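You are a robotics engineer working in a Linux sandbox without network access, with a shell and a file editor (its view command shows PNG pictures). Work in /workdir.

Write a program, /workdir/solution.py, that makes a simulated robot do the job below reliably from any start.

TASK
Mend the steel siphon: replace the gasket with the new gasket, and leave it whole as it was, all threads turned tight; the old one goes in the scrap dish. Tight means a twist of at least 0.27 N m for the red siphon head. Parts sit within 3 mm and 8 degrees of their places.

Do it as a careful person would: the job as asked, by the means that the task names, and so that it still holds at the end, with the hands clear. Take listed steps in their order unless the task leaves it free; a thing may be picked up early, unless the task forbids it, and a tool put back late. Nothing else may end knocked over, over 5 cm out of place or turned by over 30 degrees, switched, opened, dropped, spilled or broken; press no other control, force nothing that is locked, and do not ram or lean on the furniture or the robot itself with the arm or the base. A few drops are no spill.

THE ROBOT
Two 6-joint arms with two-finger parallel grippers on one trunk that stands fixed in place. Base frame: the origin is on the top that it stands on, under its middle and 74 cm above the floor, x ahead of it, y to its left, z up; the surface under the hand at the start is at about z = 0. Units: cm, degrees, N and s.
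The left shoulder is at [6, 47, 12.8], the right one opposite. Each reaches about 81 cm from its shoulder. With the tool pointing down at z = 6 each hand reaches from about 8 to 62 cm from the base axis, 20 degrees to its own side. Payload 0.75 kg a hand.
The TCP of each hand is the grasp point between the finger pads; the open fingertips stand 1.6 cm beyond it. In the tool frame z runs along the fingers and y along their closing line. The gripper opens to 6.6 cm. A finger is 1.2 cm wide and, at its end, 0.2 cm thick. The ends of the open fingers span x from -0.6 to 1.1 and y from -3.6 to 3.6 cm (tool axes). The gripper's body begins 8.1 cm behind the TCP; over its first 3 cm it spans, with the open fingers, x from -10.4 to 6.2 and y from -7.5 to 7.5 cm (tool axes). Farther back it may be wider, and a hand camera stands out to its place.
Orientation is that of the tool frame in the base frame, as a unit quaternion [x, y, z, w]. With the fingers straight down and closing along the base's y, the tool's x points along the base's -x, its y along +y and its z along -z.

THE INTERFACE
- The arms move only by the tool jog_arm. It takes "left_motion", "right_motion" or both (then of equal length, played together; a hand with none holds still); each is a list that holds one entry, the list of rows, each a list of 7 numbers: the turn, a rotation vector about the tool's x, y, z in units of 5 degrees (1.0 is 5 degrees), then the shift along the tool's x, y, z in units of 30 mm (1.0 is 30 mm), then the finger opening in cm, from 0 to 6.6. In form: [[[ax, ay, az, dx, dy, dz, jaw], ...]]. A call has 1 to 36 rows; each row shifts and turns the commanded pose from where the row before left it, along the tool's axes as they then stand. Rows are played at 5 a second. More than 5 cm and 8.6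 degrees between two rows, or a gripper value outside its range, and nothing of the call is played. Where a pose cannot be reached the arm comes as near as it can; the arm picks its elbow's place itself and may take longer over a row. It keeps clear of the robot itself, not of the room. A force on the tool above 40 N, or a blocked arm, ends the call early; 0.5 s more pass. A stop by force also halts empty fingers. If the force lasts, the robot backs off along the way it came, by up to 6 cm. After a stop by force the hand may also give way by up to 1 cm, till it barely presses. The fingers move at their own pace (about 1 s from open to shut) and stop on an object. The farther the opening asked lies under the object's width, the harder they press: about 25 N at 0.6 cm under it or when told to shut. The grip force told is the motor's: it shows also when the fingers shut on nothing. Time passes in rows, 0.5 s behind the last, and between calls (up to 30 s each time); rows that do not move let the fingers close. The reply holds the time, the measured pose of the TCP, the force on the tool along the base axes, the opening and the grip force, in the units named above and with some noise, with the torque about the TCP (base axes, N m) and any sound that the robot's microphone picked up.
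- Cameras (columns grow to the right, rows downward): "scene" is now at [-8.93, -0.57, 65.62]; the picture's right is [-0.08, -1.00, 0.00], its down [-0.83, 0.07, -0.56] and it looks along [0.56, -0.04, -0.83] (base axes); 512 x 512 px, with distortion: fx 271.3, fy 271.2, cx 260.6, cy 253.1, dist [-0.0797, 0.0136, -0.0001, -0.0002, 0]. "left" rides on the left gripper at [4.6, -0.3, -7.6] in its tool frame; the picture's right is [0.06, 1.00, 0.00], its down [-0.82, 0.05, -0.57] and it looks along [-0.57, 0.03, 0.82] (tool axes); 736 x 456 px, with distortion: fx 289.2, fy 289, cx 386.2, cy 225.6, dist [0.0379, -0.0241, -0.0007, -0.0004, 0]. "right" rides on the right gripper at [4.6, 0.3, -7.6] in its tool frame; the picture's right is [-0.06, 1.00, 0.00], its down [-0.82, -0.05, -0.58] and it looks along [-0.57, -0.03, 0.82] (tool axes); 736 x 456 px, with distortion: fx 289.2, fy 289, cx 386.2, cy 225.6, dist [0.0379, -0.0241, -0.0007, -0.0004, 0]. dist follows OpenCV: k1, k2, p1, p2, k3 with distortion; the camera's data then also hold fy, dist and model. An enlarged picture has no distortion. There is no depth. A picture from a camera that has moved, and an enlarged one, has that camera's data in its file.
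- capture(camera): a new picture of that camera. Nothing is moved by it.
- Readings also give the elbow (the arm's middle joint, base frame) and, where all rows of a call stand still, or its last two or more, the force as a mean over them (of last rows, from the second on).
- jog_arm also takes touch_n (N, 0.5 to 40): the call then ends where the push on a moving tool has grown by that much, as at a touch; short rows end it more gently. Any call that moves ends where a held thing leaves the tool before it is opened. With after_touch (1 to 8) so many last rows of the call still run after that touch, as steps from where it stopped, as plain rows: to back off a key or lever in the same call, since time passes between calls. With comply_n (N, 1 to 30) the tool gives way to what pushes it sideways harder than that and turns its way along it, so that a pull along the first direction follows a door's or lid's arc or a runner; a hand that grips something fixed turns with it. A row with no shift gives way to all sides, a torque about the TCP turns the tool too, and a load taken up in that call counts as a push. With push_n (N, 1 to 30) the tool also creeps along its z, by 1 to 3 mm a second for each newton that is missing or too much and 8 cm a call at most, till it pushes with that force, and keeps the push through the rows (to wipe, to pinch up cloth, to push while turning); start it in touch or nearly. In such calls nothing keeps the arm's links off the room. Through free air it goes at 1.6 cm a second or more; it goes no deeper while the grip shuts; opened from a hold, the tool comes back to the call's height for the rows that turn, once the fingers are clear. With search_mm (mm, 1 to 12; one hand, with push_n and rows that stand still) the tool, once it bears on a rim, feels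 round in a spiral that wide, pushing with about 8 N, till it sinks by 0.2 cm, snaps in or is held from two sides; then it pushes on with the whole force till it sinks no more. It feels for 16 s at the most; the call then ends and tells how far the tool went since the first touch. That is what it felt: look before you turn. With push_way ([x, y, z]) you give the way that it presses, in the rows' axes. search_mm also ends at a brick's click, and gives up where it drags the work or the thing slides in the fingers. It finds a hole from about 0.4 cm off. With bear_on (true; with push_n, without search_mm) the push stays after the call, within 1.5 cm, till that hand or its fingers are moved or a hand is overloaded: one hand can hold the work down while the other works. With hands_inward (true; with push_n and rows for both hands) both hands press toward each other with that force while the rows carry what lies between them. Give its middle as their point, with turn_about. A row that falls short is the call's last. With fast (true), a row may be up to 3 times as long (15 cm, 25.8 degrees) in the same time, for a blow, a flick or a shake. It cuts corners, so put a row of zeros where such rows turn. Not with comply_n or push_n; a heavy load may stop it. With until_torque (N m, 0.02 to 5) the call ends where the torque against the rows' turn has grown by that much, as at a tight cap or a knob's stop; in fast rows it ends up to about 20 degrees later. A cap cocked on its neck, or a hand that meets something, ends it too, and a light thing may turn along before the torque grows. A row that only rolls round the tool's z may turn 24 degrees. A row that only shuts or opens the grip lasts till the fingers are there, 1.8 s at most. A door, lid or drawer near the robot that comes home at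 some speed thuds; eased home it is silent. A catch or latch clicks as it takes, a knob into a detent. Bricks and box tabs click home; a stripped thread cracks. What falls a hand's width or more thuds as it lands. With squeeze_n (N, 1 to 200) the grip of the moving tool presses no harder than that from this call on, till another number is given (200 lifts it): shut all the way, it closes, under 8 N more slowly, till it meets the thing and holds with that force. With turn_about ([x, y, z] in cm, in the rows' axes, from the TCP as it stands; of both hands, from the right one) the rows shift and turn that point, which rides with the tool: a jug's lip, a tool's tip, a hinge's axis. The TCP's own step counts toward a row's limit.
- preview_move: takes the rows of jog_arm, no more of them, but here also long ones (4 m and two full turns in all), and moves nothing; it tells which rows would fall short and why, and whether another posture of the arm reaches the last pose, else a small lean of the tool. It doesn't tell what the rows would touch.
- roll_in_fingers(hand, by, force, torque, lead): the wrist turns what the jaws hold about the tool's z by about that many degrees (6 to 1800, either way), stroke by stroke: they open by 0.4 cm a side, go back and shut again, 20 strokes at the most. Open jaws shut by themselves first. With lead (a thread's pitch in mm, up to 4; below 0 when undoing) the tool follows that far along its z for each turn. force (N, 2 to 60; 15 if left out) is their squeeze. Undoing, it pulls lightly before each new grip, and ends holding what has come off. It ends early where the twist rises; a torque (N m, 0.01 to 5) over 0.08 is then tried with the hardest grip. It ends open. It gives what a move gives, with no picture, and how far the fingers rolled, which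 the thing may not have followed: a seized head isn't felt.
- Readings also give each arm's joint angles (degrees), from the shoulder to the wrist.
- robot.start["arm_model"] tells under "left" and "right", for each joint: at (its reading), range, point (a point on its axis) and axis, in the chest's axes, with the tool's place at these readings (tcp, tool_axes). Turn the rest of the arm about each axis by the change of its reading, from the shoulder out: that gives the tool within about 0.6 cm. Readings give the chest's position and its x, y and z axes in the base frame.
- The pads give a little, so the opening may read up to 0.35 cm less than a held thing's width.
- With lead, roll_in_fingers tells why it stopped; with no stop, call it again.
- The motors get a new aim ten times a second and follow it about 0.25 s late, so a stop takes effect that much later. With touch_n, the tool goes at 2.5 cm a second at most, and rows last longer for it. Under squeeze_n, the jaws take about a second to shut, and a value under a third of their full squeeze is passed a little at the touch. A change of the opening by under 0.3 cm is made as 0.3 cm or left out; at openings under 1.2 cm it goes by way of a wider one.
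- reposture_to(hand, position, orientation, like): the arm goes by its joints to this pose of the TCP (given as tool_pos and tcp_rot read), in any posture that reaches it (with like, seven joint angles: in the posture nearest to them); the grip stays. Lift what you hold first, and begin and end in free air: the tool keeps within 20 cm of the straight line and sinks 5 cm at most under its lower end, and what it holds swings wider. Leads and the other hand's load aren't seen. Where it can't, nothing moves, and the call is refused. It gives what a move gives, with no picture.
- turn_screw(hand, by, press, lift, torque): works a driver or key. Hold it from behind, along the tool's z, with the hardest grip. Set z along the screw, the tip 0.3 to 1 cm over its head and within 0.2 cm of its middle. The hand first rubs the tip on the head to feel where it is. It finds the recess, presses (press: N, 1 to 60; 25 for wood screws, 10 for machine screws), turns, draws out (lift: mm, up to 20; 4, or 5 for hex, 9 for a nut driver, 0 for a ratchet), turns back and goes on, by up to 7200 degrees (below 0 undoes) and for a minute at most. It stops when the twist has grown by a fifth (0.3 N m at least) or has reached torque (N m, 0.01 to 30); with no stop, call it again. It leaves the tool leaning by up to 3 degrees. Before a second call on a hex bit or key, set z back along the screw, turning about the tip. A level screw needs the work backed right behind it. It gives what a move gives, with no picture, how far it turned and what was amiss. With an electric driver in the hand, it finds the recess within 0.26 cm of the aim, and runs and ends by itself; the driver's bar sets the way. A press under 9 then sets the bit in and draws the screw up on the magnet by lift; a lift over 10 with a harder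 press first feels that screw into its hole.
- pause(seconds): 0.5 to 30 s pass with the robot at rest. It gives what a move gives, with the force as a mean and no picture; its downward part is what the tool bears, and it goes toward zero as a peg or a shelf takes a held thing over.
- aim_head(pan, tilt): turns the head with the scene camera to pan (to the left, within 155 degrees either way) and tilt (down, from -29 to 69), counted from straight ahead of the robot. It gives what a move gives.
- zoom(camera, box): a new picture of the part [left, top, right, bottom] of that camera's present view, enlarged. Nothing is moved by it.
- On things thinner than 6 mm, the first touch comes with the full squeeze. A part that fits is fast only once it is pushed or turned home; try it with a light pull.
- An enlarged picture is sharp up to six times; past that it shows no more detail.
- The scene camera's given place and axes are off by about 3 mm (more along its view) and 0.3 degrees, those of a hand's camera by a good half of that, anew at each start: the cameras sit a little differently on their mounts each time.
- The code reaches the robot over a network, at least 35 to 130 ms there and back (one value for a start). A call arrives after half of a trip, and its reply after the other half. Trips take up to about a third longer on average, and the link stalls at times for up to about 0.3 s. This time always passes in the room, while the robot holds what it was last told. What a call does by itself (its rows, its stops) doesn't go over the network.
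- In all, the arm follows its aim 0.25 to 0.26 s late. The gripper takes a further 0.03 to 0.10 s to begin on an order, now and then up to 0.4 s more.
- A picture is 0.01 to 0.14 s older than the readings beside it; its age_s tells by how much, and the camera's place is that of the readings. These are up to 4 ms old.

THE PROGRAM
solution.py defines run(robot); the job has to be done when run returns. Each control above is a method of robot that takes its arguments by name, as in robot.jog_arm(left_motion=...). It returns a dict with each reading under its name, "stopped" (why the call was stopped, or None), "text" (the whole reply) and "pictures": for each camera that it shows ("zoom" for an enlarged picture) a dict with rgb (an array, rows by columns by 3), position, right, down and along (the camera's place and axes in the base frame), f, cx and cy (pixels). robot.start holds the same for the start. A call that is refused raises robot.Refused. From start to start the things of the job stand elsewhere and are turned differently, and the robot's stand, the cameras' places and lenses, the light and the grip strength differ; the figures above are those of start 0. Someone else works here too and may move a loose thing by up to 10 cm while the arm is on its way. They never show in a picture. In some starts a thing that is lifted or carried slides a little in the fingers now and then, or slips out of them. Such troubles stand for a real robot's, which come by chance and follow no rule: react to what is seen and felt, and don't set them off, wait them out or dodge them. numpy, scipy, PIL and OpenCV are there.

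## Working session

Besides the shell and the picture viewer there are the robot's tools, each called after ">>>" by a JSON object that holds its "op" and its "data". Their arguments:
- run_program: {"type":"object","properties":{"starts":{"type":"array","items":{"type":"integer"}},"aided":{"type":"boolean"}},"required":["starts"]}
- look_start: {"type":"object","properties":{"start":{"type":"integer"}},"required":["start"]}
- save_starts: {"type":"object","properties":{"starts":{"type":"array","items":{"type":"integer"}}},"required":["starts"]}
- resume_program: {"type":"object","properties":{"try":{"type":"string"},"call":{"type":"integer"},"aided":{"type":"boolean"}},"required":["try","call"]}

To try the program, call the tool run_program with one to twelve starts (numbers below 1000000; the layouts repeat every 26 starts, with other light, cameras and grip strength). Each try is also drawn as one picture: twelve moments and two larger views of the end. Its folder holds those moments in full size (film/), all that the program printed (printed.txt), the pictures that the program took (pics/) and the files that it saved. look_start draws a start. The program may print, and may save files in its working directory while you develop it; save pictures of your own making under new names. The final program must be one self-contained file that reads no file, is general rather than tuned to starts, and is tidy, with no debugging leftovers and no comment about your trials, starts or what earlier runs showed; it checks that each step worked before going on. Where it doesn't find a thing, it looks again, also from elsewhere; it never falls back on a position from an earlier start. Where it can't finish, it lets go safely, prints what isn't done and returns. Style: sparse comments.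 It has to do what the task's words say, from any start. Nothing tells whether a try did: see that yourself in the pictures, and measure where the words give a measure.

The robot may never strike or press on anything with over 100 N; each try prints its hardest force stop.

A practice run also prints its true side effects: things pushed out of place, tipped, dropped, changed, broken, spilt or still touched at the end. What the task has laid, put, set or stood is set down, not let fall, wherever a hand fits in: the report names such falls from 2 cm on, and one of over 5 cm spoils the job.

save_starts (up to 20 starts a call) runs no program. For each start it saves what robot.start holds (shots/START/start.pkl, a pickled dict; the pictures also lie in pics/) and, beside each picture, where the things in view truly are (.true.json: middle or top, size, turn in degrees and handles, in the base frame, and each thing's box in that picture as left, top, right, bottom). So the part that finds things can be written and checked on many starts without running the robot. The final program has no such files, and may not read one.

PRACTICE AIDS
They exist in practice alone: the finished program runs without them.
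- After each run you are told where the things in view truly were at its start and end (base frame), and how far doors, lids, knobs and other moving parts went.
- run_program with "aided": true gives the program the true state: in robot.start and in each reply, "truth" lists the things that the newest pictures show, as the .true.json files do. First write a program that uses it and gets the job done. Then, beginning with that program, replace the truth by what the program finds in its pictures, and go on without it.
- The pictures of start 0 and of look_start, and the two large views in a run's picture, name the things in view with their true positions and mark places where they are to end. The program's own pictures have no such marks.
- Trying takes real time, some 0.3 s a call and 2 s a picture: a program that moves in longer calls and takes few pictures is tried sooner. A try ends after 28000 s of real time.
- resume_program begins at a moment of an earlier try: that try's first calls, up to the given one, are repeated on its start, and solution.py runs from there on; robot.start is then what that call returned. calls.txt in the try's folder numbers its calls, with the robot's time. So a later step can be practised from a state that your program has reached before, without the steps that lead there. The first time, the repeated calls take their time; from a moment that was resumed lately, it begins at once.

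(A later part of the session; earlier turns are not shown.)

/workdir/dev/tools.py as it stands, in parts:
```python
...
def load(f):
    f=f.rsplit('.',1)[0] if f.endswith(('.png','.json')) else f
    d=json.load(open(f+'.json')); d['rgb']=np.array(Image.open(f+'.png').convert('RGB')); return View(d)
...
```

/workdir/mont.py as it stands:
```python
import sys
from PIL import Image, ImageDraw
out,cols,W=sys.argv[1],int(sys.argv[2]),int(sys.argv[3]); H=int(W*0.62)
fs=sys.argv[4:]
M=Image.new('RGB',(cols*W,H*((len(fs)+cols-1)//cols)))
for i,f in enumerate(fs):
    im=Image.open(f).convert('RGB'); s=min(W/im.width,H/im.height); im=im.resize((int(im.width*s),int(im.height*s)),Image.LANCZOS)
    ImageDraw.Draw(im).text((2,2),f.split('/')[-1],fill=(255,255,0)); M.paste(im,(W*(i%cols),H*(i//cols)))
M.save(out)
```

View /workdir/start0/pics/000_scene.png

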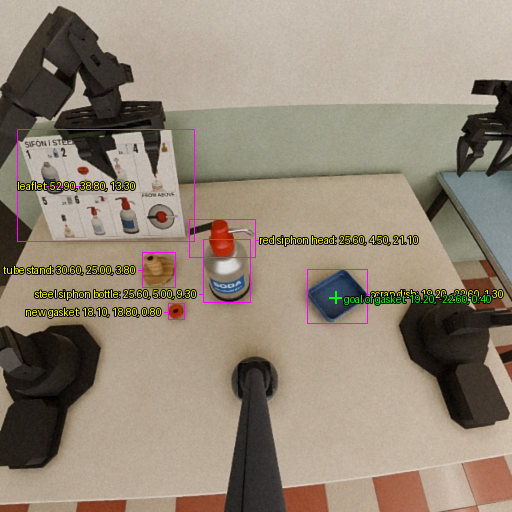

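```bash
cd /workdir && wc -l dev/e*.py && cat dev/e5.py dev/e6.py dev/e7.py dev/e8.py dev/e9.py | cut -c1-220
```

```text
   28 dev/e1.py
   12 dev/e2.py
   47 dev/e3.py
   19 dev/e4.py
   92 dev/e5.py
  114 dev/e6.py
  124 dev/e7.py
  150 dev/e8.py
    9 dev/e9.py
  595 total

def calib(A, bodies, box=None):
    v=A.look()
    live=A.chain.live
    def off(x):
        o=A.off.copy(); o[live]+=x; return o
    x,q=fit(lambda x:[(A.placed(v,off(x)),bodies)],[.5,.7,.7,2,2,3],[30,20,12,8,5,3])
    A.off=off(x); print('calib',A.side,np.round(A.off,2),round(q,2))

def run(robot):
    b=Bot(robot); L=Arm(b,'left'); Rr=Arm(b,'right')
    T=b.truth()
    B=np.array(T['steel siphon bottle']['centre'])*[1,1,0]; G=np.array(T['new gasket']['centre'])*[1,1,0]
    bodies=[(HEAD,B+[0,0,17.27],I3),(BOTTLE,B,I3),(GASKET,G,I3)]
    import builtins; _p=builtins.print; builtins.print=lambda *a,**k: _p(*a,**k) if b.n>149 else None
    az=Rr.azimuth(B); d=np.array([np.cos(np.radians(az)),np.sin(np.radians(az)),0])
    Rr.reposture(B-d*16+[0,0,24],tool_rot(az,35)); calib(Rr,bodies)
    def Rj(j): return rot(UP,j)@tool_rot(0,90)
    L.reposture(B+[0,3,31],Rj(0)); L.line(B+[0,0,28],Rj(0)); calib(L,bodies)
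    L.line(B+[0,0,28],Rj(-90)); calib(L,bodies)
    z=22.2
    def st(j):
        T=b.truth(); h,o=T['red siphon head'],T['steel siphon bottle']
        print(b.n,j,'Mz',L.moment[2],'Fz',L.force[2],'z',round(L.p[2],2),'gap',L.gap,'head',h['yaw'],h['foot_top_z'],h['tilt'],'bottle',o['centre'],o['yaw'],o['tilt']); extra(b)
    for k in range(6):
        L.line(B+[0,0,z],Rj(-90)); L.settle(0.1)
        L.grip(0)
        L.press([0,0,-14 if k==0 else -10]); L.line(B+[0,0,z],rest=1)
        for j in (0,90 if k<5 else 120-15):
            L.line(B+[0,0,z],Rj(j),spin=30); z=L.p[2]
        L.press([0,0,0]); L.line(B+[0,0,z])
        L.grip(6.6); L.line(B+[0,0,28.5]); L.line(B+[0,0,28.5],Rj(0));L.line(B+[0,0,28.5],Rj(-90)); Rr.look()
        z=b.truth()['red siphon head']['foot_top_z'][0]+5
    B=np.array(b.truth()['steel siphon bottle']['centre'])*[1,1,0]
    print('MARK',b.n); st('off')
    L.line(B+[0,0,21],Rj(-90)); L.settle(0.1); L.grip(0)
    L.press([0,0,4])
    for j in (-90,-75,-60,-45,-30,0,45,90):
        L.line(B+[0,0,21.3],Rj(j),speed=3); st(j)
        if b.truth()['red siphon head']['foot_top_z'][0]>18.45: break
    L.press([0,0,0])
    for zz in (22.5,25,27,29):
        L.line(B+[0,0,zz],speed=3); st('up'); Rr.look([310,100,470,260])
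        if b.truth()['steel siphon bottle']['foot_top_z'][0]>0.5: return
    L.line(B+[-8,16,28]); tr(b)
    print('MARK',b.n)
    Rr.look(); Rr.look([340,110,440,200])
    b.call('zoom',camera='scene',box=[180,200,280,300]); tr(b)
    H=np.array([8,16,0.])
    L.line(H+[0,0,28],Rj(0)); L.line(H+[0,0,6],Rj(0)); 
    for z in (4,3.3,2.9,2.5,2.2):
        L.line(H+[0,0,z],speed=3,rest=1); show(L,'down'); tr(b,'head')
    L.grip(6.6); L.line(H+[0,0,20]); L.look(); tr(b,'head')
    al=L.azimuth(B)
    L.reposture(B-tool_rot(al,0)[:,2]*14+[0,0,22],tool_rot(al,35))
    Rt=tool_rot(az+25,15,180); d=Rt[:,2]
    bodies=[(BOTTLE,B,I3),(OLD,B+[0,0,17.8],I3),(TUBE,B+[0,0,19.4],I3)]
    Rr.reposture(B-d*8+[0,0,22],Rt,like=[58,10,0,100,-80,-35,-110]); Rr.line(B-d*6+[0,0,20.3],Rt); Rr.settle(); calib(Rr,bodies)
    Rr.line(B-d*4+[0,0,20.3],Rt); Rr.settle(); calib(Rr,bodies)
    Rr.line(B-d*0.5+[0,0,20.3],Rt,speed=4); Rr.settle(); show(Rr)
    Rr.look(); L.look([300,90,480,270])
    print('MARK',b.n)
    Rr.grip(0); show(Rr); L.look([300,90,480,270]); Rr.look()
    for z in (1,3,8,13,16.5):
        Rr.line(B-d*0.5+[0,0,20.3+z],Rt,speed=4); show(Rr); tr(b,'tube','gasket','valve','bottle')
        if z in (3,16.5): Rr.look(); L.look()
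    Rr.look([326,210,446,330]); L.look([300,90,480,270]); b.call('zoom',camera='scene',box=[180,180,280,280])
    print('MARK',b.n)
    top=Rr.pose(Rr.aim)[0]
    Rr.line(top+[0,0,1],Rt); Rr.line(top+[0,-20,1],Rt,speed=6); show(Rr)
    L.reposture(B+[0,6,28],Rj(0)); L.line(B+[0,0,25],Rj(0)); L.settle()
    bodies=[(BOTTLE,B,I3),(OLD,B+[0,0,17.8],I3)]
    calib(L,bodies); L.line(B+[0,0,23],Rj(0)); L.settle(); calib(L,bodies)
    L.line(B+[0,0,20.4],speed=4); L.settle(); show(L); L.look()
    print('MARK',b.n)
    L.grip(0); show(L); L.look(); b.call('zoom',camera='scene',box=[190,210,280,300])
    for z in (20.7,21,21.5,23):
        L.line(B+[0,0,z],speed=2,rest=2); show(L); tr(b,'gasket','bottle')
        if b.truth()['steel siphon bottle']['foot_top_z'][0]>0.3: return
    L.look();  b.call('zoom',camera='scene',box=[190,210,280,300])
    print('MARK',b.n)
    P=np.array([18,28,0.])
    L.line(P+[0,0,23]);L.line(P+[0,0,4]); 
    for z in (2.9,2.6,2.3): L.line(P+[0,0,z],speed=2,rest=2); show(L)
    L.grip(6.6); L.line(P+[0,0,8]); L.line(G+[0,0,8]); L.settle(); calib(L,[(GASKET,G,I3)]); tr(b,'gasket')
    L.line(G+[0,0,2.6],speed=4); L.settle(); L.grip(0); show(L); L.look()
    L.line(G+[0,0,24]); L.line(B+[0,0,23]); L.settle(); calib(L,[(BOTTLE,B,I3)]); L.line(B+[0,0,22]); L.settle(); L.look(); b.call('zoom',camera='scene',box=[190,210,280,300]); tr(b,'gasket')
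    print('MARK',b.n)
    for z in (21.2,20.8,20.4,20.1,19.8):
        L.line(B+[0,0,z],speed=2,rest=2); show(L); tr(b,'new gasket','bottle')
    L.grip(6.6); L.line(B+[0,0,24]); L.look(); b.call('zoom',camera='scene',box=[190,210,280,300]); tr(b,'gasket')
    print('MARK',b.n)

def calib(A, bodies, box=None):
    v=A.look()
    live=A.chain.live
    def off(x):
        o=A.off.copy(); o[live]+=x; return o
    x,q=fit(lambda x:[(A.placed(v,off(x)),bodies)],[.5,.7,.7,2,2,3],[30,20,12,8,5,3])
    A.off=off(x); print('calib',A.side,np.round(A.off,2),round(q,2))

def run(robot):
    b=Bot(robot); L=Arm(b,'left'); Rr=Arm(b,'right')
    T=b.truth()
    B=np.array(T['steel siphon bottle']['centre'])*[1,1,0]; G=np.array(T['new gasket']['centre'])*[1,1,0]
    bodies=[(HEAD,B+[0,0,17.27],I3),(BOTTLE,B,I3),(GASKET,G,I3)]
    import builtins; _p=builtins.print; builtins.print=lambda *a,**k: _p(*a,**k) if b.n>214 else None
    az=Rr.azimuth(B); d=np.array([np.cos(np.radians(az)),np.sin(np.radians(az)),0])
    Rr.reposture(B-d*16+[0,0,24],tool_rot(az,35)); calib(Rr,bodies)
    def Rj(j): return rot(UP,j)@tool_rot(0,90)
    L.reposture(B+[0,3,31],Rj(0)); L.line(B+[0,0,28],Rj(0)); calib(L,bodies)
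    L.line(B+[0,0,28],Rj(-90)); calib(L,bodies)
    z=22.2
    def st(j):
        T=b.truth(); h,o=T['red siphon head'],T['steel siphon bottle']
        print(b.n,j,'Mz',L.moment[2],'Fz',L.force[2],'z',round(L.p[2],2),'gap',L.gap,'head',h['yaw'],h['foot_top_z'],h['tilt'],'bottle',o['centre'],o['yaw'],o['tilt']); extra(b)
    for k in range(6):
        L.line(B+[0,0,z],Rj(-90)); L.settle(0.1)
        L.grip(0)
        L.press([0,0,-14 if k==0 else -10]); L.line(B+[0,0,z],rest=1)
        for j in (0,90 if k<5 else 120-15):
            L.line(B+[0,0,z],Rj(j),spin=30); z=L.p[2]
        L.press([0,0,0]); L.line(B+[0,0,z])
        L.grip(6.6); L.line(B+[0,0,28.5]); L.line(B+[0,0,28.5],Rj(0));L.line(B+[0,0,28.5],Rj(-90)); Rr.look()
        z=b.truth()['red siphon head']['foot_top_z'][0]+5
    B=np.array(b.truth()['steel siphon bottle']['centre'])*[1,1,0]
    print('MARK',b.n); st('off')
    L.line(B+[0,0,21],Rj(-90)); L.settle(0.1); L.grip(0)
    L.press([0,0,4])
    for j in (-90,-75,-60,-45,-30,0,45,90):
        L.line(B+[0,0,21.3],Rj(j),speed=3); st(j)
        if b.truth()['red siphon head']['foot_top_z'][0]>18.45: break
    L.press([0,0,0])
    for zz in (22.5,25,27,29):
        L.line(B+[0,0,zz],speed=3); st('up'); Rr.look([310,100,470,260])
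        if b.truth()['steel siphon bottle']['foot_top_z'][0]>0.5: return
    L.line(B+[-8,16,28]); tr(b)
    print('MARK',b.n)
    Rr.look(); Rr.look([340,110,440,200])
    b.call('zoom',camera='scene',box=[180,200,280,300]); tr(b)
    H=np.array([8,16,0.])
    L.line(H+[0,0,28],Rj(0)); L.line(H+[0,0,6],Rj(0)); 
    for z in (4,3.3,2.9,2.5,2.2):
        L.line(H+[0,0,z],speed=3,rest=1); show(L,'down'); tr(b,'head')
    L.grip(6.6); L.line(H+[0,0,20]); L.look(); tr(b,'head')
    al=L.azimuth(B)
    L.reposture(B-tool_rot(al,0)[:,2]*14+[0,0,22],tool_rot(al,35))
    Rt=tool_rot(az+25,15,180); d=Rt[:,2]
    bodies=[(BOTTLE,B,I3),(OLD,B+[0,0,17.8],I3),(TUBE,B+[0,0,19.4],I3)]
    Rr.reposture(B-d*8+[0,0,22],Rt,like=[58,10,0,100,-80,-35,-110]); Rr.line(B-d*6+[0,0,20.3],Rt); Rr.settle(); calib(Rr,bodies)
    Rr.line(B-d*4+[0,0,20.3],Rt); Rr.settle(); calib(Rr,bodies)
    Rr.line(B-d*0.5+[0,0,20.3],Rt,speed=4); Rr.settle(); show(Rr)
    Rr.look(); L.look([300,90,480,270])
    print('MARK',b.n)
    Rr.grip(0); show(Rr); L.look([300,90,480,270]); Rr.look()
    for z in (1,3,8,13,16.5):
        Rr.line(B-d*0.5+[0,0,20.3+z],Rt,speed=4); show(Rr); tr(b,'tube','gasket','valve','bottle')
        if z in (3,16.5): Rr.look(); L.look()
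    Rr.look([326,210,446,330]); L.look([300,90,480,270]); b.call('zoom',camera='scene',box=[180,180,280,280])
    print('MARK',b.n)
    top=Rr.pose(Rr.aim)[0]
    Rr.line(top+[0,0,1],Rt); Rr.line(top+[0,-20,1],Rt,speed=6); show(Rr)
    L.reposture(B+[0,6,28],Rj(0)); L.line(B+[0,0,25],Rj(0)); L.settle()
    bodies=[(BOTTLE,B,I3),(OLD,B+[0,0,17.8],I3)]
    calib(L,bodies); L.line(B+[0,0,23],Rj(0)); L.settle(); calib(L,bodies)
    L.line(B+[0,0,20.4],speed=4); L.settle(); show(L); L.look()
    print('MARK',b.n)
    L.grip(0); show(L); L.look(); b.call('zoom',camera='scene',box=[190,210,280,300])
    for z in (20.7,21,21.5,23):
        L.line(B+[0,0,z],speed=2,rest=2); show(L); tr(b,'gasket','bottle')
        if b.truth()['steel siphon bottle']['foot_top_z'][0]>0.3: return
    L.look();  b.call('zoom',camera='scene',box=[190,210,280,300])
    print('MARK',b.n)
    P=np.array([18,28,0.])
    L.line(P+[0,0,23]);L.line(P+[0,0,4]); 
    for z in (2.9,2.6,2.3): L.line(P+[0,0,z],speed=2,rest=2); show(L)
    L.grip(6.6); L.line(P+[0,0,8]); L.line(G+[0,0,8]); L.settle(); calib(L,[(GASKET,G,I3)]); tr(b,'gasket')
    L.line(G+[0,0,2.6],speed=4); L.settle(); L.grip(0); show(L); L.look()
    L.line(G+[0,0,24]); L.line(B+[0,0,23]); L.settle(); calib(L,[(BOTTLE,B,I3)]); L.line(B+[0,0,22]); L.settle(); L.look(); b.call('zoom',camera='scene',box=[190,210,280,300]); tr(b,'gasket')
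    print('MARK',b.n)
    for z in (21.2,20.8,20.4,20.1,19.8):
        L.line(B+[0,0,z],speed=2,rest=2); show(L); tr(b,'new gasket','bottle')
    L.grip(6.6); L.line(B+[0,0,24]); L.look(); b.call('zoom',camera='scene',box=[190,210,280,300]); tr(b,'gasket')
    print('MARK',b.n)
    def st(t):
        L.look(); T=b.truth(); g=T['new gasket']; o=T['steel siphon bottle']
        print(b.n,t,np.round(L.p,2),L.force,L.moment[2],L.gap,g['centre'],g['foot_top_z'],g['tilt'],g['yaw'],'|',o['foot_top_z'],o['tilt'],o['yaw']); extra(b); return g['foot_top_z'][0]
    def seat():
        L.press([0,0,0]); L.grip(6.6); L.line(B+[0,0,22.5],Rj(0)); L.grip(2.2); L.line(B+[0,0,21.8],speed=2); L.settle()
        for f in (0,6,10,14,20,26):
            L.press([0,0,-f]); L.line(B+[0,0,21.0],speed=2,rest=2)
            if st(-f)<17.85: break
        L.press([0,0,0]); L.line(B+[0,0,22.5]); L.grip(6.6); st('seated')
    seat()
    L.line(B+[0,0,20.5],speed=4); L.settle(); L.grip(0,squeeze_n=15)
    for f in (2,4):
        L.press([0,0,f])
        for j in (15,-15,0):
            L.line(B+[0,0,20.6],Rj(j),speed=2,rest=1); z=st(('twist',f,j))
        if z>18.4: break
    seat()
    L.line(B+[0,0,20.5],speed=4); L.settle(); L.grip(0,squeeze_n=15)
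    piv=B+[1.85,0,18.5]
    for a in (4,8,12,16):
        Q=rot([0,1,0],a); L.line(piv+Q@(B+[0,0,20.5]-piv),Q@Rj(0),speed=2,rest=1); st(('tilt',a))
    L.line(B+[0,0,23],Rj(0),speed=2); st('up')

def calib(A, bodies, box=None):
    v=A.look()
    live=A.chain.live
    def off(x):
        o=A.off.copy(); o[live]+=x; return o
    x,q=fit(lambda x:[(A.placed(v,off(x)),bodies)],[.5,.7,.7,2,2,3],[30,20,12,8,5,3])
    A.off=off(x); print('calib',A.side,np.round(A.off,2),round(q,2))

def run(robot):
    b=Bot(robot); L=Arm(b,'left'); Rr=Arm(b,'right')
    T=b.truth()
    B=np.array(T['steel siphon bottle']['centre'])*[1,1,0]; G=np.array(T['new gasket']['centre'])*[1,1,0]
    bodies=[(HEAD,B+[0,0,17.27],I3),(BOTTLE,B,I3),(GASKET,G,I3)]
    import builtins; _p=builtins.print; builtins.print=lambda *a,**k: _p(*a,**k) if b.n>262 else None
    az=Rr.azimuth(B); d=np.array([np.cos(np.radians(az)),np.sin(np.radians(az)),0])
    Rr.reposture(B-d*16+[0,0,24],tool_rot(az,35)); calib(Rr,bodies)
    def Rj(j): return rot(UP,j)@tool_rot(0,90)
    L.reposture(B+[0,3,31],Rj(0)); L.line(B+[0,0,28],Rj(0)); calib(L,bodies)
    L.line(B+[0,0,28],Rj(-90)); calib(L,bodies)
    z=22.2
    def st(j):
        T=b.truth(); h,o=T['red siphon head'],T['steel siphon bottle']
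        print(b.n,j,'Mz',L.moment[2],'Fz',L.force[2],'z',round(L.p[2],2),'gap',L.gap,'head',h['yaw'],h['foot_top_z'],h['tilt'],'bottle',o['centre'],o['yaw'],o['tilt']); extra(b)
    for k in range(6):
        L.line(B+[0,0,z],Rj(-90)); L.settle(0.1)
        L.grip(0)
        L.press([0,0,-14 if k==0 else -10]); L.line(B+[0,0,z],rest=1)
        for j in (0,90 if k<5 else 120-15):
            L.line(B+[0,0,z],Rj(j),spin=30); z=L.p[2]
        L.press([0,0,0]); L.line(B+[0,0,z])
        L.grip(6.6); L.line(B+[0,0,28.5]); L.line(B+[0,0,28.5],Rj(0));L.line(B+[0,0,28.5],Rj(-90)); Rr.look()
        z=b.truth()['red siphon head']['foot_top_z'][0]+5
    B=np.array(b.truth()['steel siphon bottle']['centre'])*[1,1,0]
    print('MARK',b.n); st('off')
    L.line(B+[0,0,21],Rj(-90)); L.settle(0.1); L.grip(0)
    L.press([0,0,4])
    for j in (-90,-75,-60,-45,-30,0,45,90):
        L.line(B+[0,0,21.3],Rj(j),speed=3); st(j)
        if b.truth()['red siphon head']['foot_top_z'][0]>18.45: break
    L.press([0,0,0])
    for zz in (22.5,25,27,29):
        L.line(B+[0,0,zz],speed=3); st('up'); Rr.look([310,100,470,260])
        if b.truth()['steel siphon bottle']['foot_top_z'][0]>0.5: return
    L.line(B+[-8,16,28]); tr(b)
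    print('MARK',b.n)
    Rr.look(); Rr.look([340,110,440,200])
    b.call('zoom',camera='scene',box=[180,200,280,300]); tr(b)
    H=np.array([8,16,0.])
    L.line(H+[0,0,28],Rj(0)); L.line(H+[0,0,6],Rj(0)); 
    for z in (4,3.3,2.9,2.5,2.2):
        L.line(H+[0,0,z],speed=3,rest=1); show(L,'down'); tr(b,'head')
    L.grip(6.6); L.line(H+[0,0,20]); L.look(); tr(b,'head')
    al=L.azimuth(B)
    L.reposture(B-tool_rot(al,0)[:,2]*14+[0,0,22],tool_rot(al,35))
    Rt=tool_rot(az+25,15,180); d=Rt[:,2]
    bodies=[(BOTTLE,B,I3),(OLD,B+[0,0,17.8],I3),(TUBE,B+[0,0,19.4],I3)]
    Rr.reposture(B-d*8+[0,0,22],Rt,like=[58,10,0,100,-80,-35,-110]); Rr.line(B-d*6+[0,0,20.3],Rt); Rr.settle(); calib(Rr,bodies)
    Rr.line(B-d*4+[0,0,20.3],Rt); Rr.settle(); calib(Rr,bodies)
    Rr.line(B-d*0.5+[0,0,20.3],Rt,speed=4); Rr.settle(); show(Rr)
    Rr.look(); L.look([300,90,480,270])
    print('MARK',b.n)
    Rr.grip(0); show(Rr); L.look([300,90,480,270]); Rr.look()
    for z in (1,3,8,13,16.5):
        Rr.line(B-d*0.5+[0,0,20.3+z],Rt,speed=4); show(Rr); tr(b,'tube','gasket','valve','bottle')
        if z in (3,16.5): Rr.look(); L.look()
    Rr.look([326,210,446,330]); L.look([300,90,480,270]); b.call('zoom',camera='scene',box=[180,180,280,280])
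    print('MARK',b.n)
    top=Rr.pose(Rr.aim)[0]
    Rr.line(top+[0,0,1],Rt); Rr.line(top+[0,-20,1],Rt,speed=6); show(Rr)
    L.reposture(B+[0,6,28],Rj(0)); L.line(B+[0,0,25],Rj(0)); L.settle()
    bodies=[(BOTTLE,B,I3),(OLD,B+[0,0,17.8],I3)]
    calib(L,bodies); L.line(B+[0,0,23],Rj(0)); L.settle(); calib(L,bodies)
    L.line(B+[0,0,20.4],speed=4); L.settle(); show(L); L.look()
    print('MARK',b.n)
    L.grip(0); show(L); L.look(); b.call('zoom',camera='scene',box=[190,210,280,300])
    for z in (20.7,21,21.5,23):
        L.line(B+[0,0,z],speed=2,rest=2); show(L); tr(b,'gasket','bottle')
        if b.truth()['steel siphon bottle']['foot_top_z'][0]>0.3: return
    L.look();  b.call('zoom',camera='scene',box=[190,210,280,300])
    print('MARK',b.n)
    P=np.array([18,28,0.])
    L.line(P+[0,0,23]);L.line(P+[0,0,4]); 
    for z in (2.9,2.6,2.3): L.line(P+[0,0,z],speed=2,rest=2); show(L)
    L.grip(6.6); L.line(P+[0,0,8]); L.line(G+[0,0,8]); L.settle(); calib(L,[(GASKET,G,I3)]); tr(b,'gasket')
    L.line(G+[0,0,2.6],speed=4); L.settle(); L.grip(0); show(L); L.look()
    L.line(G+[0,0,24]); L.line(B+[0,0,23]); L.settle(); calib(L,[(BOTTLE,B,I3)]); L.line(B+[0,0,22]); L.settle(); L.look(); b.call('zoom',camera='scene',box=[190,210,280,300]); tr(b,'gasket')
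    print('MARK',b.n)
    for z in (21.2,20.8,20.4,20.1,19.8):
        L.line(B+[0,0,z],speed=2,rest=2); show(L); tr(b,'new gasket','bottle')
    L.grip(6.6); L.line(B+[0,0,24]); L.look(); b.call('zoom',camera='scene',box=[190,210,280,300]); tr(b,'gasket')
    print('MARK',b.n)
    def st(t):
        L.look(); T=b.truth(); g=T['new gasket']; o=T['steel siphon bottle']
        print(b.n,t,np.round(L.p,2),L.force,L.moment[2],L.gap,g['centre'],g['foot_top_z'],g['tilt'],g['yaw'],'|',o['foot_top_z'],o['tilt'],o['yaw']); extra(b); return g['foot_top_z'][0]
    def seat():
        L.press([0,0,0]); L.grip(6.6); L.line(B+[0,0,22.5],Rj(0)); L.grip(2.2); L.line(B+[0,0,21.8],speed=2); L.settle()
        for f in (0,6,10,14,20,26):
            L.press([0,0,-f]); L.line(B+[0,0,21.0],speed=2,rest=2)
            if st(-f)<17.85: break
        L.press([0,0,0]); L.line(B+[0,0,22.5]); L.grip(6.6); st('seated')
    seat()
    L.line(B+[0,0,20.5],speed=4); L.settle(); L.grip(0,squeeze_n=15)
    for f in (2,4):
        L.press([0,0,f])
        for j in (15,-15,0):
            L.line(B+[0,0,20.6],Rj(j),speed=2,rest=1); z=st(('twist',f,j))
        if z>18.4: break
    seat()

    L.line(B+[0,0,26]); L.line(B+[0,14,26]); L.reposture(B-tool_rot(al,0)[:,2]*14+[0,0,22],tool_rot(al,35))
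    Rr.line(top+[0,0,1],Rt,speed=6); Rr.line(top+[0,0,-0.3],Rt,speed=3); Rr.settle(); show(Rr)
    Rr.look([340,270,450,340]); L.look([330,130,440,200]); b.call('zoom',camera='scene',box=[185,215,270,300]); tr(b,'tube')
    print('MARK',b.n)
    for z in (1,1.5,3,8,14,15.8,16.3,16.6):
        Rr.line(top-[0,0,z],Rt,speed=3,rest=1); show(Rr); T=b.truth(); print([(T[n]['centre'],T[n]['tilt']) for n in ('white dip tube','brass valve','valve spring','new gasket') if n in T])
    Rr.grip(6.6); Rr.line(top-[0,0,16.5]-d*8,Rt,speed=6); Rr.look(); tr(b,'tube','valve')
    Rr.reposture(B-np.array([np.cos(np.radians(az)),np.sin(np.radians(az)),0])*16+[0,0,24],tool_rot(az,35))
    print('MARK',b.n)
    L.reposture(H+[0,0,20],Rj(0)); H=np.array(b.truth()['red siphon head']['centre'])*[1,1,0]+[0,0.5,0]
    L.line(H+[0,0,12],Rj(0)); L.settle(); calib(L,[(HEAD,H,I3)]); L.line(H+[0,0,2.8],speed=5); L.settle(); L.grip(0,squeeze_n=200); show(L); L.look()
    L.line(H+[0,0,28.5]); L.line(B+[0,0,28.5],Rj(-40)); L.settle(); L.look(); calib(L,[(BOTTLE,B,I3)]); L.line(B+[0,0,27.5]); L.settle(); tr(b,'head')
    L.look(); Rr.look([310,100,470,260]);b.call('zoom',camera='scene',box=[185,200,270,285])
    print('MARK',b.n)

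def calib(A, bodies, box=None):
    v=A.look()
    live=A.chain.live
    def off(x):
        o=A.off.copy(); o[live]+=x; return o
    x,q=fit(lambda x:[(A.placed(v,off(x)),bodies)],[.5,.7,.7,2,2,3],[30,20,12,8,5,3])
    A.off=off(x); print('calib',A.side,np.round(A.off,2),round(q,2))

def run(robot):
    b=Bot(robot); L=Arm(b,'left'); Rr=Arm(b,'right')
    T=b.truth()
    B=np.array(T['steel siphon bottle']['centre'])*[1,1,0]; G=np.array(T['new gasket']['centre'])*[1,1,0]
    bodies=[(HEAD,B+[0,0,17.27],I3),(BOTTLE,B,I3),(GASKET,G,I3)]
    import builtins; _p=builtins.print; builtins.print=lambda *a,**k: _p(*a,**k) if b.n>315 else None
    az=Rr.azimuth(B); d=np.array([np.cos(np.radians(az)),np.sin(np.radians(az)),0])
    Rr.reposture(B-d*16+[0,0,24],tool_rot(az,35)); calib(Rr,bodies)
    def Rj(j): return rot(UP,j)@tool_rot(0,90)
    L.reposture(B+[0,3,31],Rj(0)); L.line(B+[0,0,28],Rj(0)); calib(L,bodies)
    L.line(B+[0,0,28],Rj(-90)); calib(L,bodies)
    z=22.2
    def st(j):
        T=b.truth(); h,o=T['red siphon head'],T['steel siphon bottle']
        print(b.n,j,'Mz',L.moment[2],'Fz',L.force[2],'z',round(L.p[2],2),'gap',L.gap,'head',h['yaw'],h['foot_top_z'],h['tilt'],'bottle',o['centre'],o['yaw'],o['tilt']); extra(b)
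    for k in range(6):
        L.line(B+[0,0,z],Rj(-90)); L.settle(0.1)
        L.grip(0)
        L.press([0,0,-14 if k==0 else -10]); L.line(B+[0,0,z],rest=1)
        for j in (0,90 if k<5 else 120-15):
            L.line(B+[0,0,z],Rj(j),spin=30); z=L.p[2]
        L.press([0,0,0]); L.line(B+[0,0,z])
        L.grip(6.6); L.line(B+[0,0,28.5]); L.line(B+[0,0,28.5],Rj(0));L.line(B+[0,0,28.5],Rj(-90)); Rr.look()
        z=b.truth()['red siphon head']['foot_top_z'][0]+5
    B=np.array(b.truth()['steel siphon bottle']['centre'])*[1,1,0]
    print('MARK',b.n); st('off')
    L.line(B+[0,0,21],Rj(-90)); L.settle(0.1); L.grip(0)
    L.press([0,0,4])
    for j in (-90,-75,-60,-45,-30,0,45,90):
        L.line(B+[0,0,21.3],Rj(j),speed=3); st(j)
        if b.truth()['red siphon head']['foot_top_z'][0]>18.45: break
    L.press([0,0,0])
    for zz in (22.5,25,27,29):
        L.line(B+[0,0,zz],speed=3); st('up'); Rr.look([310,100,470,260])
        if b.truth()['steel siphon bottle']['foot_top_z'][0]>0.5: return
    L.line(B+[-8,16,28]); tr(b)
    print('MARK',b.n)
    Rr.look(); Rr.look([340,110,440,200])
    b.call('zoom',camera='scene',box=[180,200,280,300]); tr(b)
    H=np.array([8,16,0.])
    L.line(H+[0,0,28],Rj(0)); L.line(H+[0,0,6],Rj(0)); 
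    for z in (4,3.3,2.9,2.5,2.2):
        L.line(H+[0,0,z],speed=3,rest=1); show(L,'down'); tr(b,'head')
    L.grip(6.6); L.line(H+[0,0,20]); L.look(); tr(b,'head')
    al=L.azimuth(B)
    L.reposture(B-tool_rot(al,0)[:,2]*14+[0,0,22],tool_rot(al,35))
    Rt=tool_rot(az+25,15,180); d=Rt[:,2]
    bodies=[(BOTTLE,B,I3),(OLD,B+[0,0,17.8],I3),(TUBE,B+[0,0,19.4],I3)]
    Rr.reposture(B-d*8+[0,0,22],Rt,like=[58,10,0,100,-80,-35,-110]); Rr.line(B-d*6+[0,0,20.3],Rt); Rr.settle(); calib(Rr,bodies)
    Rr.line(B-d*4+[0,0,20.3],Rt); Rr.settle(); calib(Rr,bodies)
    Rr.line(B-d*0.5+[0,0,20.3],Rt,speed=4); Rr.settle(); show(Rr)
    Rr.look(); L.look([300,90,480,270])
    print('MARK',b.n)
    Rr.grip(0); show(Rr); L.look([300,90,480,270]); Rr.look()
    for z in (1,3,8,13,16.5):
        Rr.line(B-d*0.5+[0,0,20.3+z],Rt,speed=4); show(Rr); tr(b,'tube','gasket','valve','bottle')
        if z in (3,16.5): Rr.look(); L.look()
    Rr.look([326,210,446,330]); L.look([300,90,480,270]); b.call('zoom',camera='scene',box=[180,180,280,280])
    print('MARK',b.n)
    top=Rr.pose(Rr.aim)[0]
    Rr.line(top+[0,0,1],Rt); Rr.line(top+[0,-20,1],Rt,speed=6); show(Rr)
    L.reposture(B+[0,6,28],Rj(0)); L.line(B+[0,0,25],Rj(0)); L.settle()
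    bodies=[(BOTTLE,B,I3),(OLD,B+[0,0,17.8],I3)]
    calib(L,bodies); L.line(B+[0,0,23],Rj(0)); L.settle(); calib(L,bodies)
    L.line(B+[0,0,20.4],speed=4); L.settle(); show(L); L.look()
    print('MARK',b.n)
    L.grip(0); show(L); L.look(); b.call('zoom',camera='scene',box=[190,210,280,300])
    for z in (20.7,21,21.5,23):
        L.line(B+[0,0,z],speed=2,rest=2); show(L); tr(b,'gasket','bottle')
        if b.truth()['steel siphon bottle']['foot_top_z'][0]>0.3: return
    L.look();  b.call('zoom',camera='scene',box=[190,210,280,300])
    print('MARK',b.n)
    P=np.array([18,28,0.])
    L.line(P+[0,0,23]);L.line(P+[0,0,4]); 
    for z in (2.9,2.6,2.3): L.line(P+[0,0,z],speed=2,rest=2); show(L)
    L.grip(6.6); L.line(P+[0,0,8]); L.line(G+[0,0,8]); L.settle(); calib(L,[(GASKET,G,I3)]); tr(b,'gasket')
    L.line(G+[0,0,2.6],speed=4); L.settle(); L.grip(0); show(L); L.look()
    L.line(G+[0,0,24]); L.line(B+[0,0,23]); L.settle(); calib(L,[(BOTTLE,B,I3)]); L.line(B+[0,0,22]); L.settle(); L.look(); b.call('zoom',camera='scene',box=[190,210,280,300]); tr(b,'gasket')
    print('MARK',b.n)
    for z in (21.2,20.8,20.4,20.1,19.8):
        L.line(B+[0,0,z],speed=2,rest=2); show(L); tr(b,'new gasket','bottle')
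    L.grip(6.6); L.line(B+[0,0,24]); L.look(); b.call('zoom',camera='scene',box=[190,210,280,300]); tr(b,'gasket')
    print('MARK',b.n)
    def st(t):
        L.look(); T=b.truth(); g=T['new gasket']; o=T['steel siphon bottle']
        print(b.n,t,np.round(L.p,2),L.force,L.moment[2],L.gap,g['centre'],g['foot_top_z'],g['tilt'],g['yaw'],'|',o['foot_top_z'],o['tilt'],o['yaw']); extra(b); return g['foot_top_z'][0]
    def seat():
        L.press([0,0,0]); L.grip(6.6); L.line(B+[0,0,22.5],Rj(0)); L.grip(2.2); L.line(B+[0,0,21.8],speed=2); L.settle()
        for f in (0,6,10,14,20,26):
            L.press([0,0,-f]); L.line(B+[0,0,21.0],speed=2,rest=2)
            if st(-f)<17.85: break
        L.press([0,0,0]); L.line(B+[0,0,22.5]); L.grip(6.6); st('seated')
    seat()
    L.line(B+[0,0,20.5],speed=4); L.settle(); L.grip(0,squeeze_n=15)
    for f in (2,4):
        L.press([0,0,f])
        for j in (15,-15,0):
            L.line(B+[0,0,20.6],Rj(j),speed=2,rest=1); z=st(('twist',f,j))
        if z>18.4: break
    seat()

    L.line(B+[0,0,26]); L.line(B+[0,14,26]); L.reposture(B-tool_rot(al,0)[:,2]*14+[0,0,22],tool_rot(al,35))
    Rr.line(top+[0,0,1],Rt,speed=6); Rr.line(top+[0,0,-0.3],Rt,speed=3); Rr.settle(); show(Rr)
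    Rr.look([340,270,450,340]); L.look([330,130,440,200]); b.call('zoom',camera='scene',box=[185,215,270,300]); tr(b,'tube')
    print('MARK',b.n)
    for z in (1,1.5,3,8,14,15.8,16.3,16.6):
        Rr.line(top-[0,0,z],Rt,speed=3,rest=1); show(Rr); T=b.truth(); print([(T[n]['centre'],T[n]['tilt']) for n in ('white dip tube','brass valve','valve spring','new gasket') if n in T])
    Rr.grip(6.6); Rr.line(top-[0,0,16.5]-d*8,Rt,speed=6); Rr.look(); tr(b,'tube','valve')
    Rr.reposture(B-np.array([np.cos(np.radians(az)),np.sin(np.radians(az)),0])*16+[0,0,24],tool_rot(az,35))
    print('MARK',b.n)
    L.reposture(H+[0,0,20],Rj(0)); H=np.array(b.truth()['red siphon head']['centre'])*[1,1,0]+[0,0.5,0]
    L.line(H+[0,0,12],Rj(0)); L.settle(); calib(L,[(HEAD,H,I3)]); L.line(H+[0,0,2.8],speed=5); L.settle(); L.grip(0,squeeze_n=200); show(L); L.look()
    L.line(H+[0,0,28.5]); L.line(B+[0,0,28.5],Rj(-40)); L.settle(); L.look(); calib(L,[(BOTTLE,B,I3)]); L.line(B+[0,0,27.5]); L.settle(); tr(b,'head')
    L.look(); Rr.look([310,100,470,260]);b.call('zoom',camera='scene',box=[185,200,270,285])
    print('MARK',b.n)
    def st(j):
        Rr.look([310,100,470,260]); T=b.truth(); h,o=T['red siphon head'],T['steel siphon bottle']
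        print(b.n,j,'Mz',L.moment[2],'Fz',L.force[2],'z',round(L.p[2],2),'gap',L.gap,'head',h['yaw'],h['foot_top_z'],h['tilt'],'bottle',o['centre'][:2],o['yaw'],o['tilt']); extra(b)
    for z in (25,23,22,21.3,20.9):
        L.line(B+[0,0,z],speed=3,rest=1); st(z)
    print('MARK',b.n)
    L.press([0,0,-10]); L.line(B+[0,0,20.9],rest=1); st('press')
    for j in (-60,-75,-90,-120,-180):
        L.line(B+[0,0,20.9],Rj(j)); st(j)
    for k in range(6):
        L.press([0,0,0]); L.line(B+[0,0,L.p[2]])
        L.grip(6.6); L.line(B+[0,0,28.5]); 
        j0=90 if k else 0
        for j in (-90,0,90):
            if j<=j0+1: L.line(B+[0,0,28.5],Rj(j))
        if k==0: j0=0
        z=b.truth()['red siphon head']['foot_top_z'][0]+5
        L.line(B+[0,0,z]); L.settle(0.1); L.grip(0); L.press([0,0,-12]); L.line(B+[0,0,z],rest=1)
        for j in ((-45,-90) if k==0 else (0,-90)):
            L.line(B+[0,0,z],Rj(j),spin=30); z=L.p[2]
        st(('stroke',k))
    print('MARK',b.n)
    for j in range(-100,-150,-10):
        L.line(B+[0,0,z],Rj(j),spin=30); st(j)
        if abs(L.moment[2])>0.6: break
    L.press([0,0,0]); L.line(B+[0,0,L.p[2]]); L.grip(6.6); L.line(B+[0,0,28.5]); st('end')

def run(robot):
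    b=Bot(robot); L=Arm(b,'left'); Rr=Arm(b,'right')
    P=np.array([14,16,20.])
    Rr.reposture([13,-12,29],tool_rot(Rr.azimuth([13,-12]),35))
    for j in (-10,80):
        L.reposture(P,rot(UP,j)@tool_rot(0,90)); Rr.look()
    L.reposture([18,20,34],tool_rot(-75,20,180),like=[60,0,0,100,90,-30,90]); Rr.look()
    b.call('aim_head',pan=10,tilt=62); b.call('capture',camera='scene')
```

```bash
cd /workdir && ls shots/0 shots/0/pics; cat shots/0/pics/000_scene.true.json | python3 -c "
import json,sys
d=json.load(sys.stdin); print(json.dumps(d)[:2500])"; ls runs; ls runs/025*; ls runs/025*/pics | head -60 | tr '\n' ' '
```

```text
shots/0:
pics
start.pkl

shots/0/pics:
000_left.json
000_left.png
000_left.true.json
000_right.json
000_right.png
000_right.true.json
000_scene.json
000_scene.png
000_scene.true.json
{"time_s": 0.0, "things": [{"name": "new gasket", "centre": [18.1, 18.8, 0.8], "size": [3.7, 3.7, 1.6], "yaw": 129.0, "tilt": 0, "foot_top_z": [0.0, 1.6], "box": [168, 303, 184, 319]}, {"name": "red siphon head", "centre": [25.6, 4.5, 21.1], "size": [13.0, 5.2, 7.6], "yaw": -90.0, "tilt": 0, "foot_top_z": [17.3, 24.9], "box": [189, 219, 255, 257]}, {"name": "scrap dish", "top": [19.2, -22.6, 0.4], "size": [12.4, 9.4], "yaw": -63.0}, {"name": "steel siphon bottle", "centre": [25.6, 5.0, 9.3], "size": [11.0, 11.0, 18.5], "yaw": -90.0, "tilt": 0, "foot_top_z": [0.0, 18.5], "box": [203, 239, 250, 302]}, {"name": "tube stand", "centre": [30.6, 25.0, 3.8], "size": [9.0, 9.0, 7.5], "yaw": -90.0, "tilt": 0, "foot_top_z": [0.0, 7.5], "box": [142, 252, 175, 287]}, {"name": "leaflet", "centre": [52.9, 38.8, 13.3], "size": [42.0, 19.3, 26.5], "yaw": -93.0, "tilt": 0, "foot_top_z": [0.0, 26.5], "box": [17, 129, 194, 241]}, {"name": "scrap dish", "centre": [19.2, -22.6, 1.3],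 "size": [13.0, 10.0, 2.5], "yaw": -63.0, "tilt": 0, "foot_top_z": [0.0, 2.5], "box": [307, 269, 367, 323]}]}
002_start1
004_start0
005_start0
006_start0
007_start0
007_start7
008_start0
009_start0
010_start0
011_start0
012_start0
013_start0
013_start1
013_start8
014_start0
015_start0
016_start0
017_start0
018_start0
019_start0
020_start0
021_start0
022_start0
023_start0
024_start0
025_start0
026_start0
calls.txt
film
film.png
log.pkl
pics
printed.txt
solution.py
366_zoom.json 366_zoom.png 368_zoom.json 368_zoom.png 370_zoom.json 370_zoom.png 372_zoom.json 372_zoom.png 374_zoom.json 374_zoom.png 376_zoom.json 376_zoom.png 378_zoom.json 378_zoom.png 380_zoom.json 380_zoom.png 382_zoom.json 382_zoom.png 384_zoom.json 384_zoom.png 387_zoom.json 387_zoom.png 389_zoom.json 389_zoom.png 401_zoom.json 401_zoom.png 416_zoom.json 416_zoom.png 433_zoom.json 433_zoom.png 448_zoom.json 448_zoom.png 461_zoom.json 461_zoom.png 478_zoom.json 478_zoom.png 480_zoom.json 480_zoom.png 482_zoom.json 482_zoom.png 485_zoom.json 485_zoom.png 487_zoom.json 487_zoom.png 489_zoom.json 489_zoom.png 493_zoom.json 493_zoom.png 
```

```bash
cd /workdir && for r in 020 021 023 024; do echo $r; ls runs/${r}_start0/pics/*.png | xargs -n1 basename | tr '\n' ' '; echo; done
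```

```text
020
130_right.png 131_zoom.png 132_zoom.png 143_left.png 152_right.png 159_right.png 165_right.png 166_zoom.png 168_zoom.png 169_right.png 172_right.png 173_left.png 178_right.png 179_left.png 180_zoom.png 181_zoom.png 182_zoom.png 
021
183_zoom.png 191_left.png 195_left.png 197_left.png 199_left.png 200_zoom.png 206_left.png 207_zoom.png 221_left.png 228_left.png 236_left.png 242_left.png 243_zoom.png 252_left.png 253_zoom.png 
023
256_zoom.png 267_left.png 269_left.png 271_left.png 274_left.png 283_left.png 285_left.png 287_left.png 289_left.png 291_left.png 293_left.png 300_left.png 302_left.png 304_left.png 307_left.png 315_left.png 317_left.png 319_left.png 322_left.png 324_left.png 
024
308_left.png 319_zoom.png 320_zoom.png 321_zoom.png 333_right.png 340_left.png 348_left.png 355_left.png 356_left.png 362_left.png 363_zoom.png 364_zoom.png 
```

```bash
cd /workdir && r=runs; python3 mont.py pics/m.png 4 400 $r/020_start0/pics/{143_left,152_right,159_right,180_zoom}.png $r/021_start0/pics/{191_left,197_left,206_left,228_left,242_left,253_zoom}.png $r/024_start0/pics/{319_zoom,321_zoom,340_left,362_left,363_zoom,364_zoom}.png
```

```text
(no output)
```

View /workdir/pics/m.png

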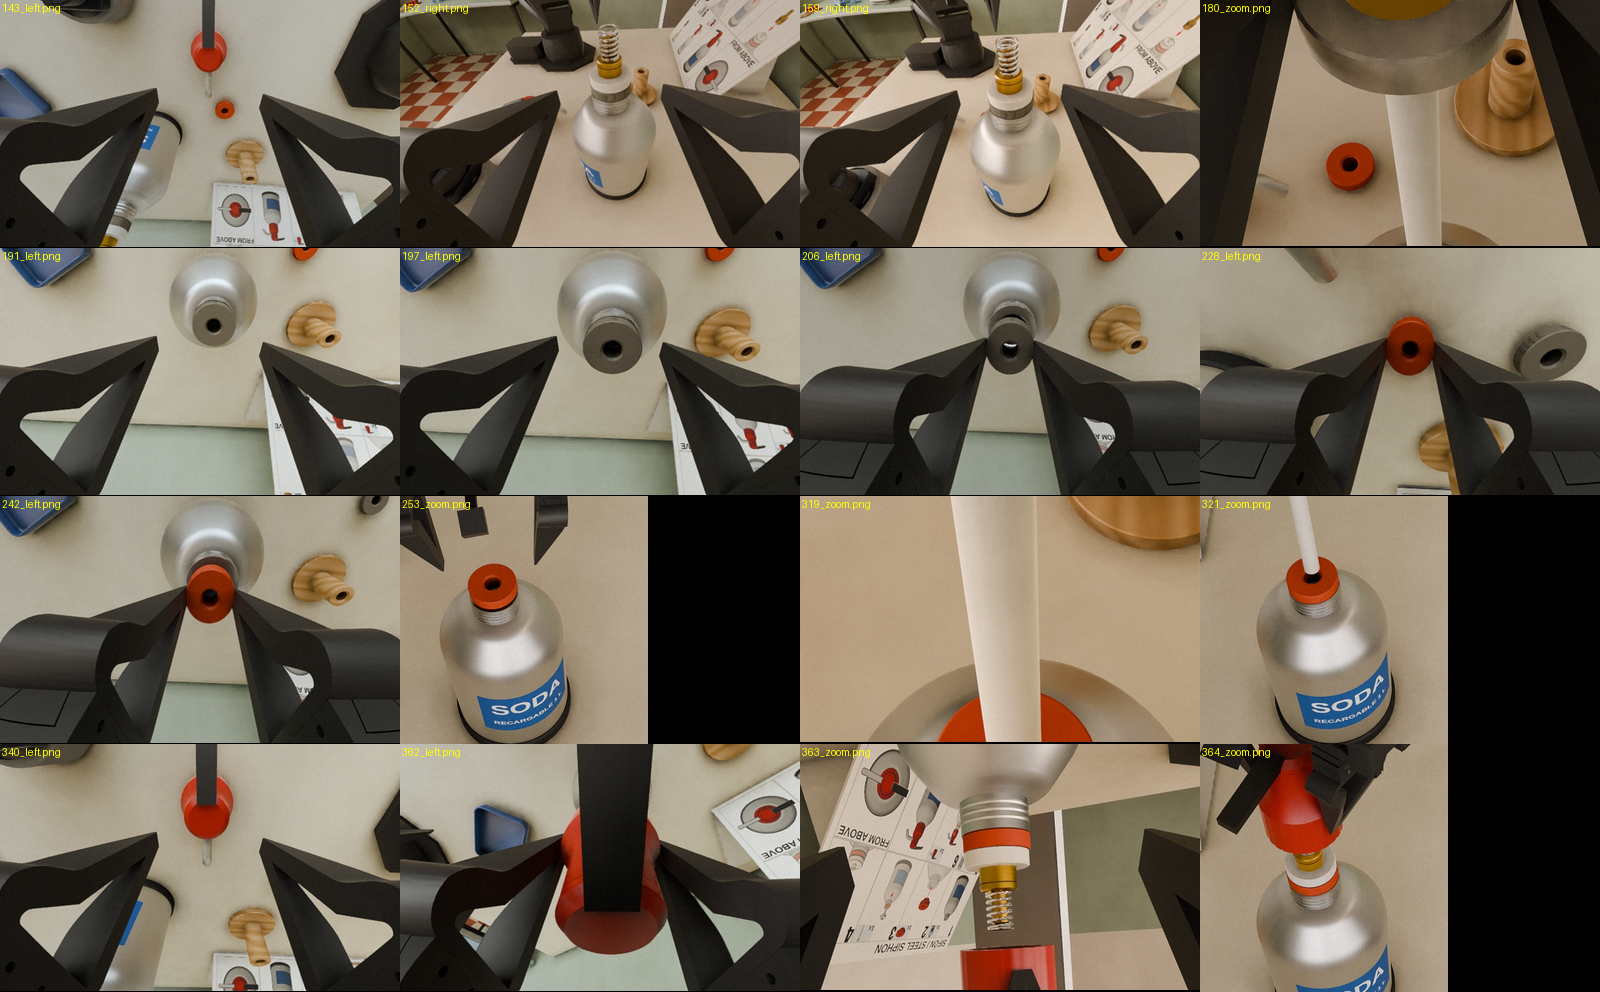

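```bash
cd /workdir && python3 - <<'E'
from PIL import Image
import json,numpy as np
M=Image.new('RGB',(1600,1280))
for k,s in enumerate([1,2,3,4,5,6,9,11,12,13,15,16,18,19,20,21,22,23,24,25]):
    M.paste(Image.open(f'shots/{s}/pics/000_scene.png').convert('RGB').resize((320,320),Image.LANCZOS),(320*(k%5),320*(k//5)))
M.save('pics/m.png')
import pickle
for s in range(26):
    T={t['name']:t for t in json.load(open(f'shots/{s}/pics/000_scene.true.json'))['things']}
    st=pickle.load(open(f'shots/{s}/start.pkl','rb'))
    f=lambda n: T[n]['centre'][:2] if n in T else None
    print(s,f('steel siphon bottle'),f('new gasket'),f('scrap dish'),f('leaflet'),np.round(st['left_tool_pos']),np.round(st['right_tool_pos']))
E
```

```text
0 [25.6, 5.0] [18.1, 18.8] [19.2, -22.6] [52.9, 38.8] [30. 19. 36.] [ 30. -47.  32.]Traceback (most recent call last):
  File "<stdin>", line 12, in <module>
  File "<stdin>", line 11, in <lambda>
KeyError: 'centre'
```

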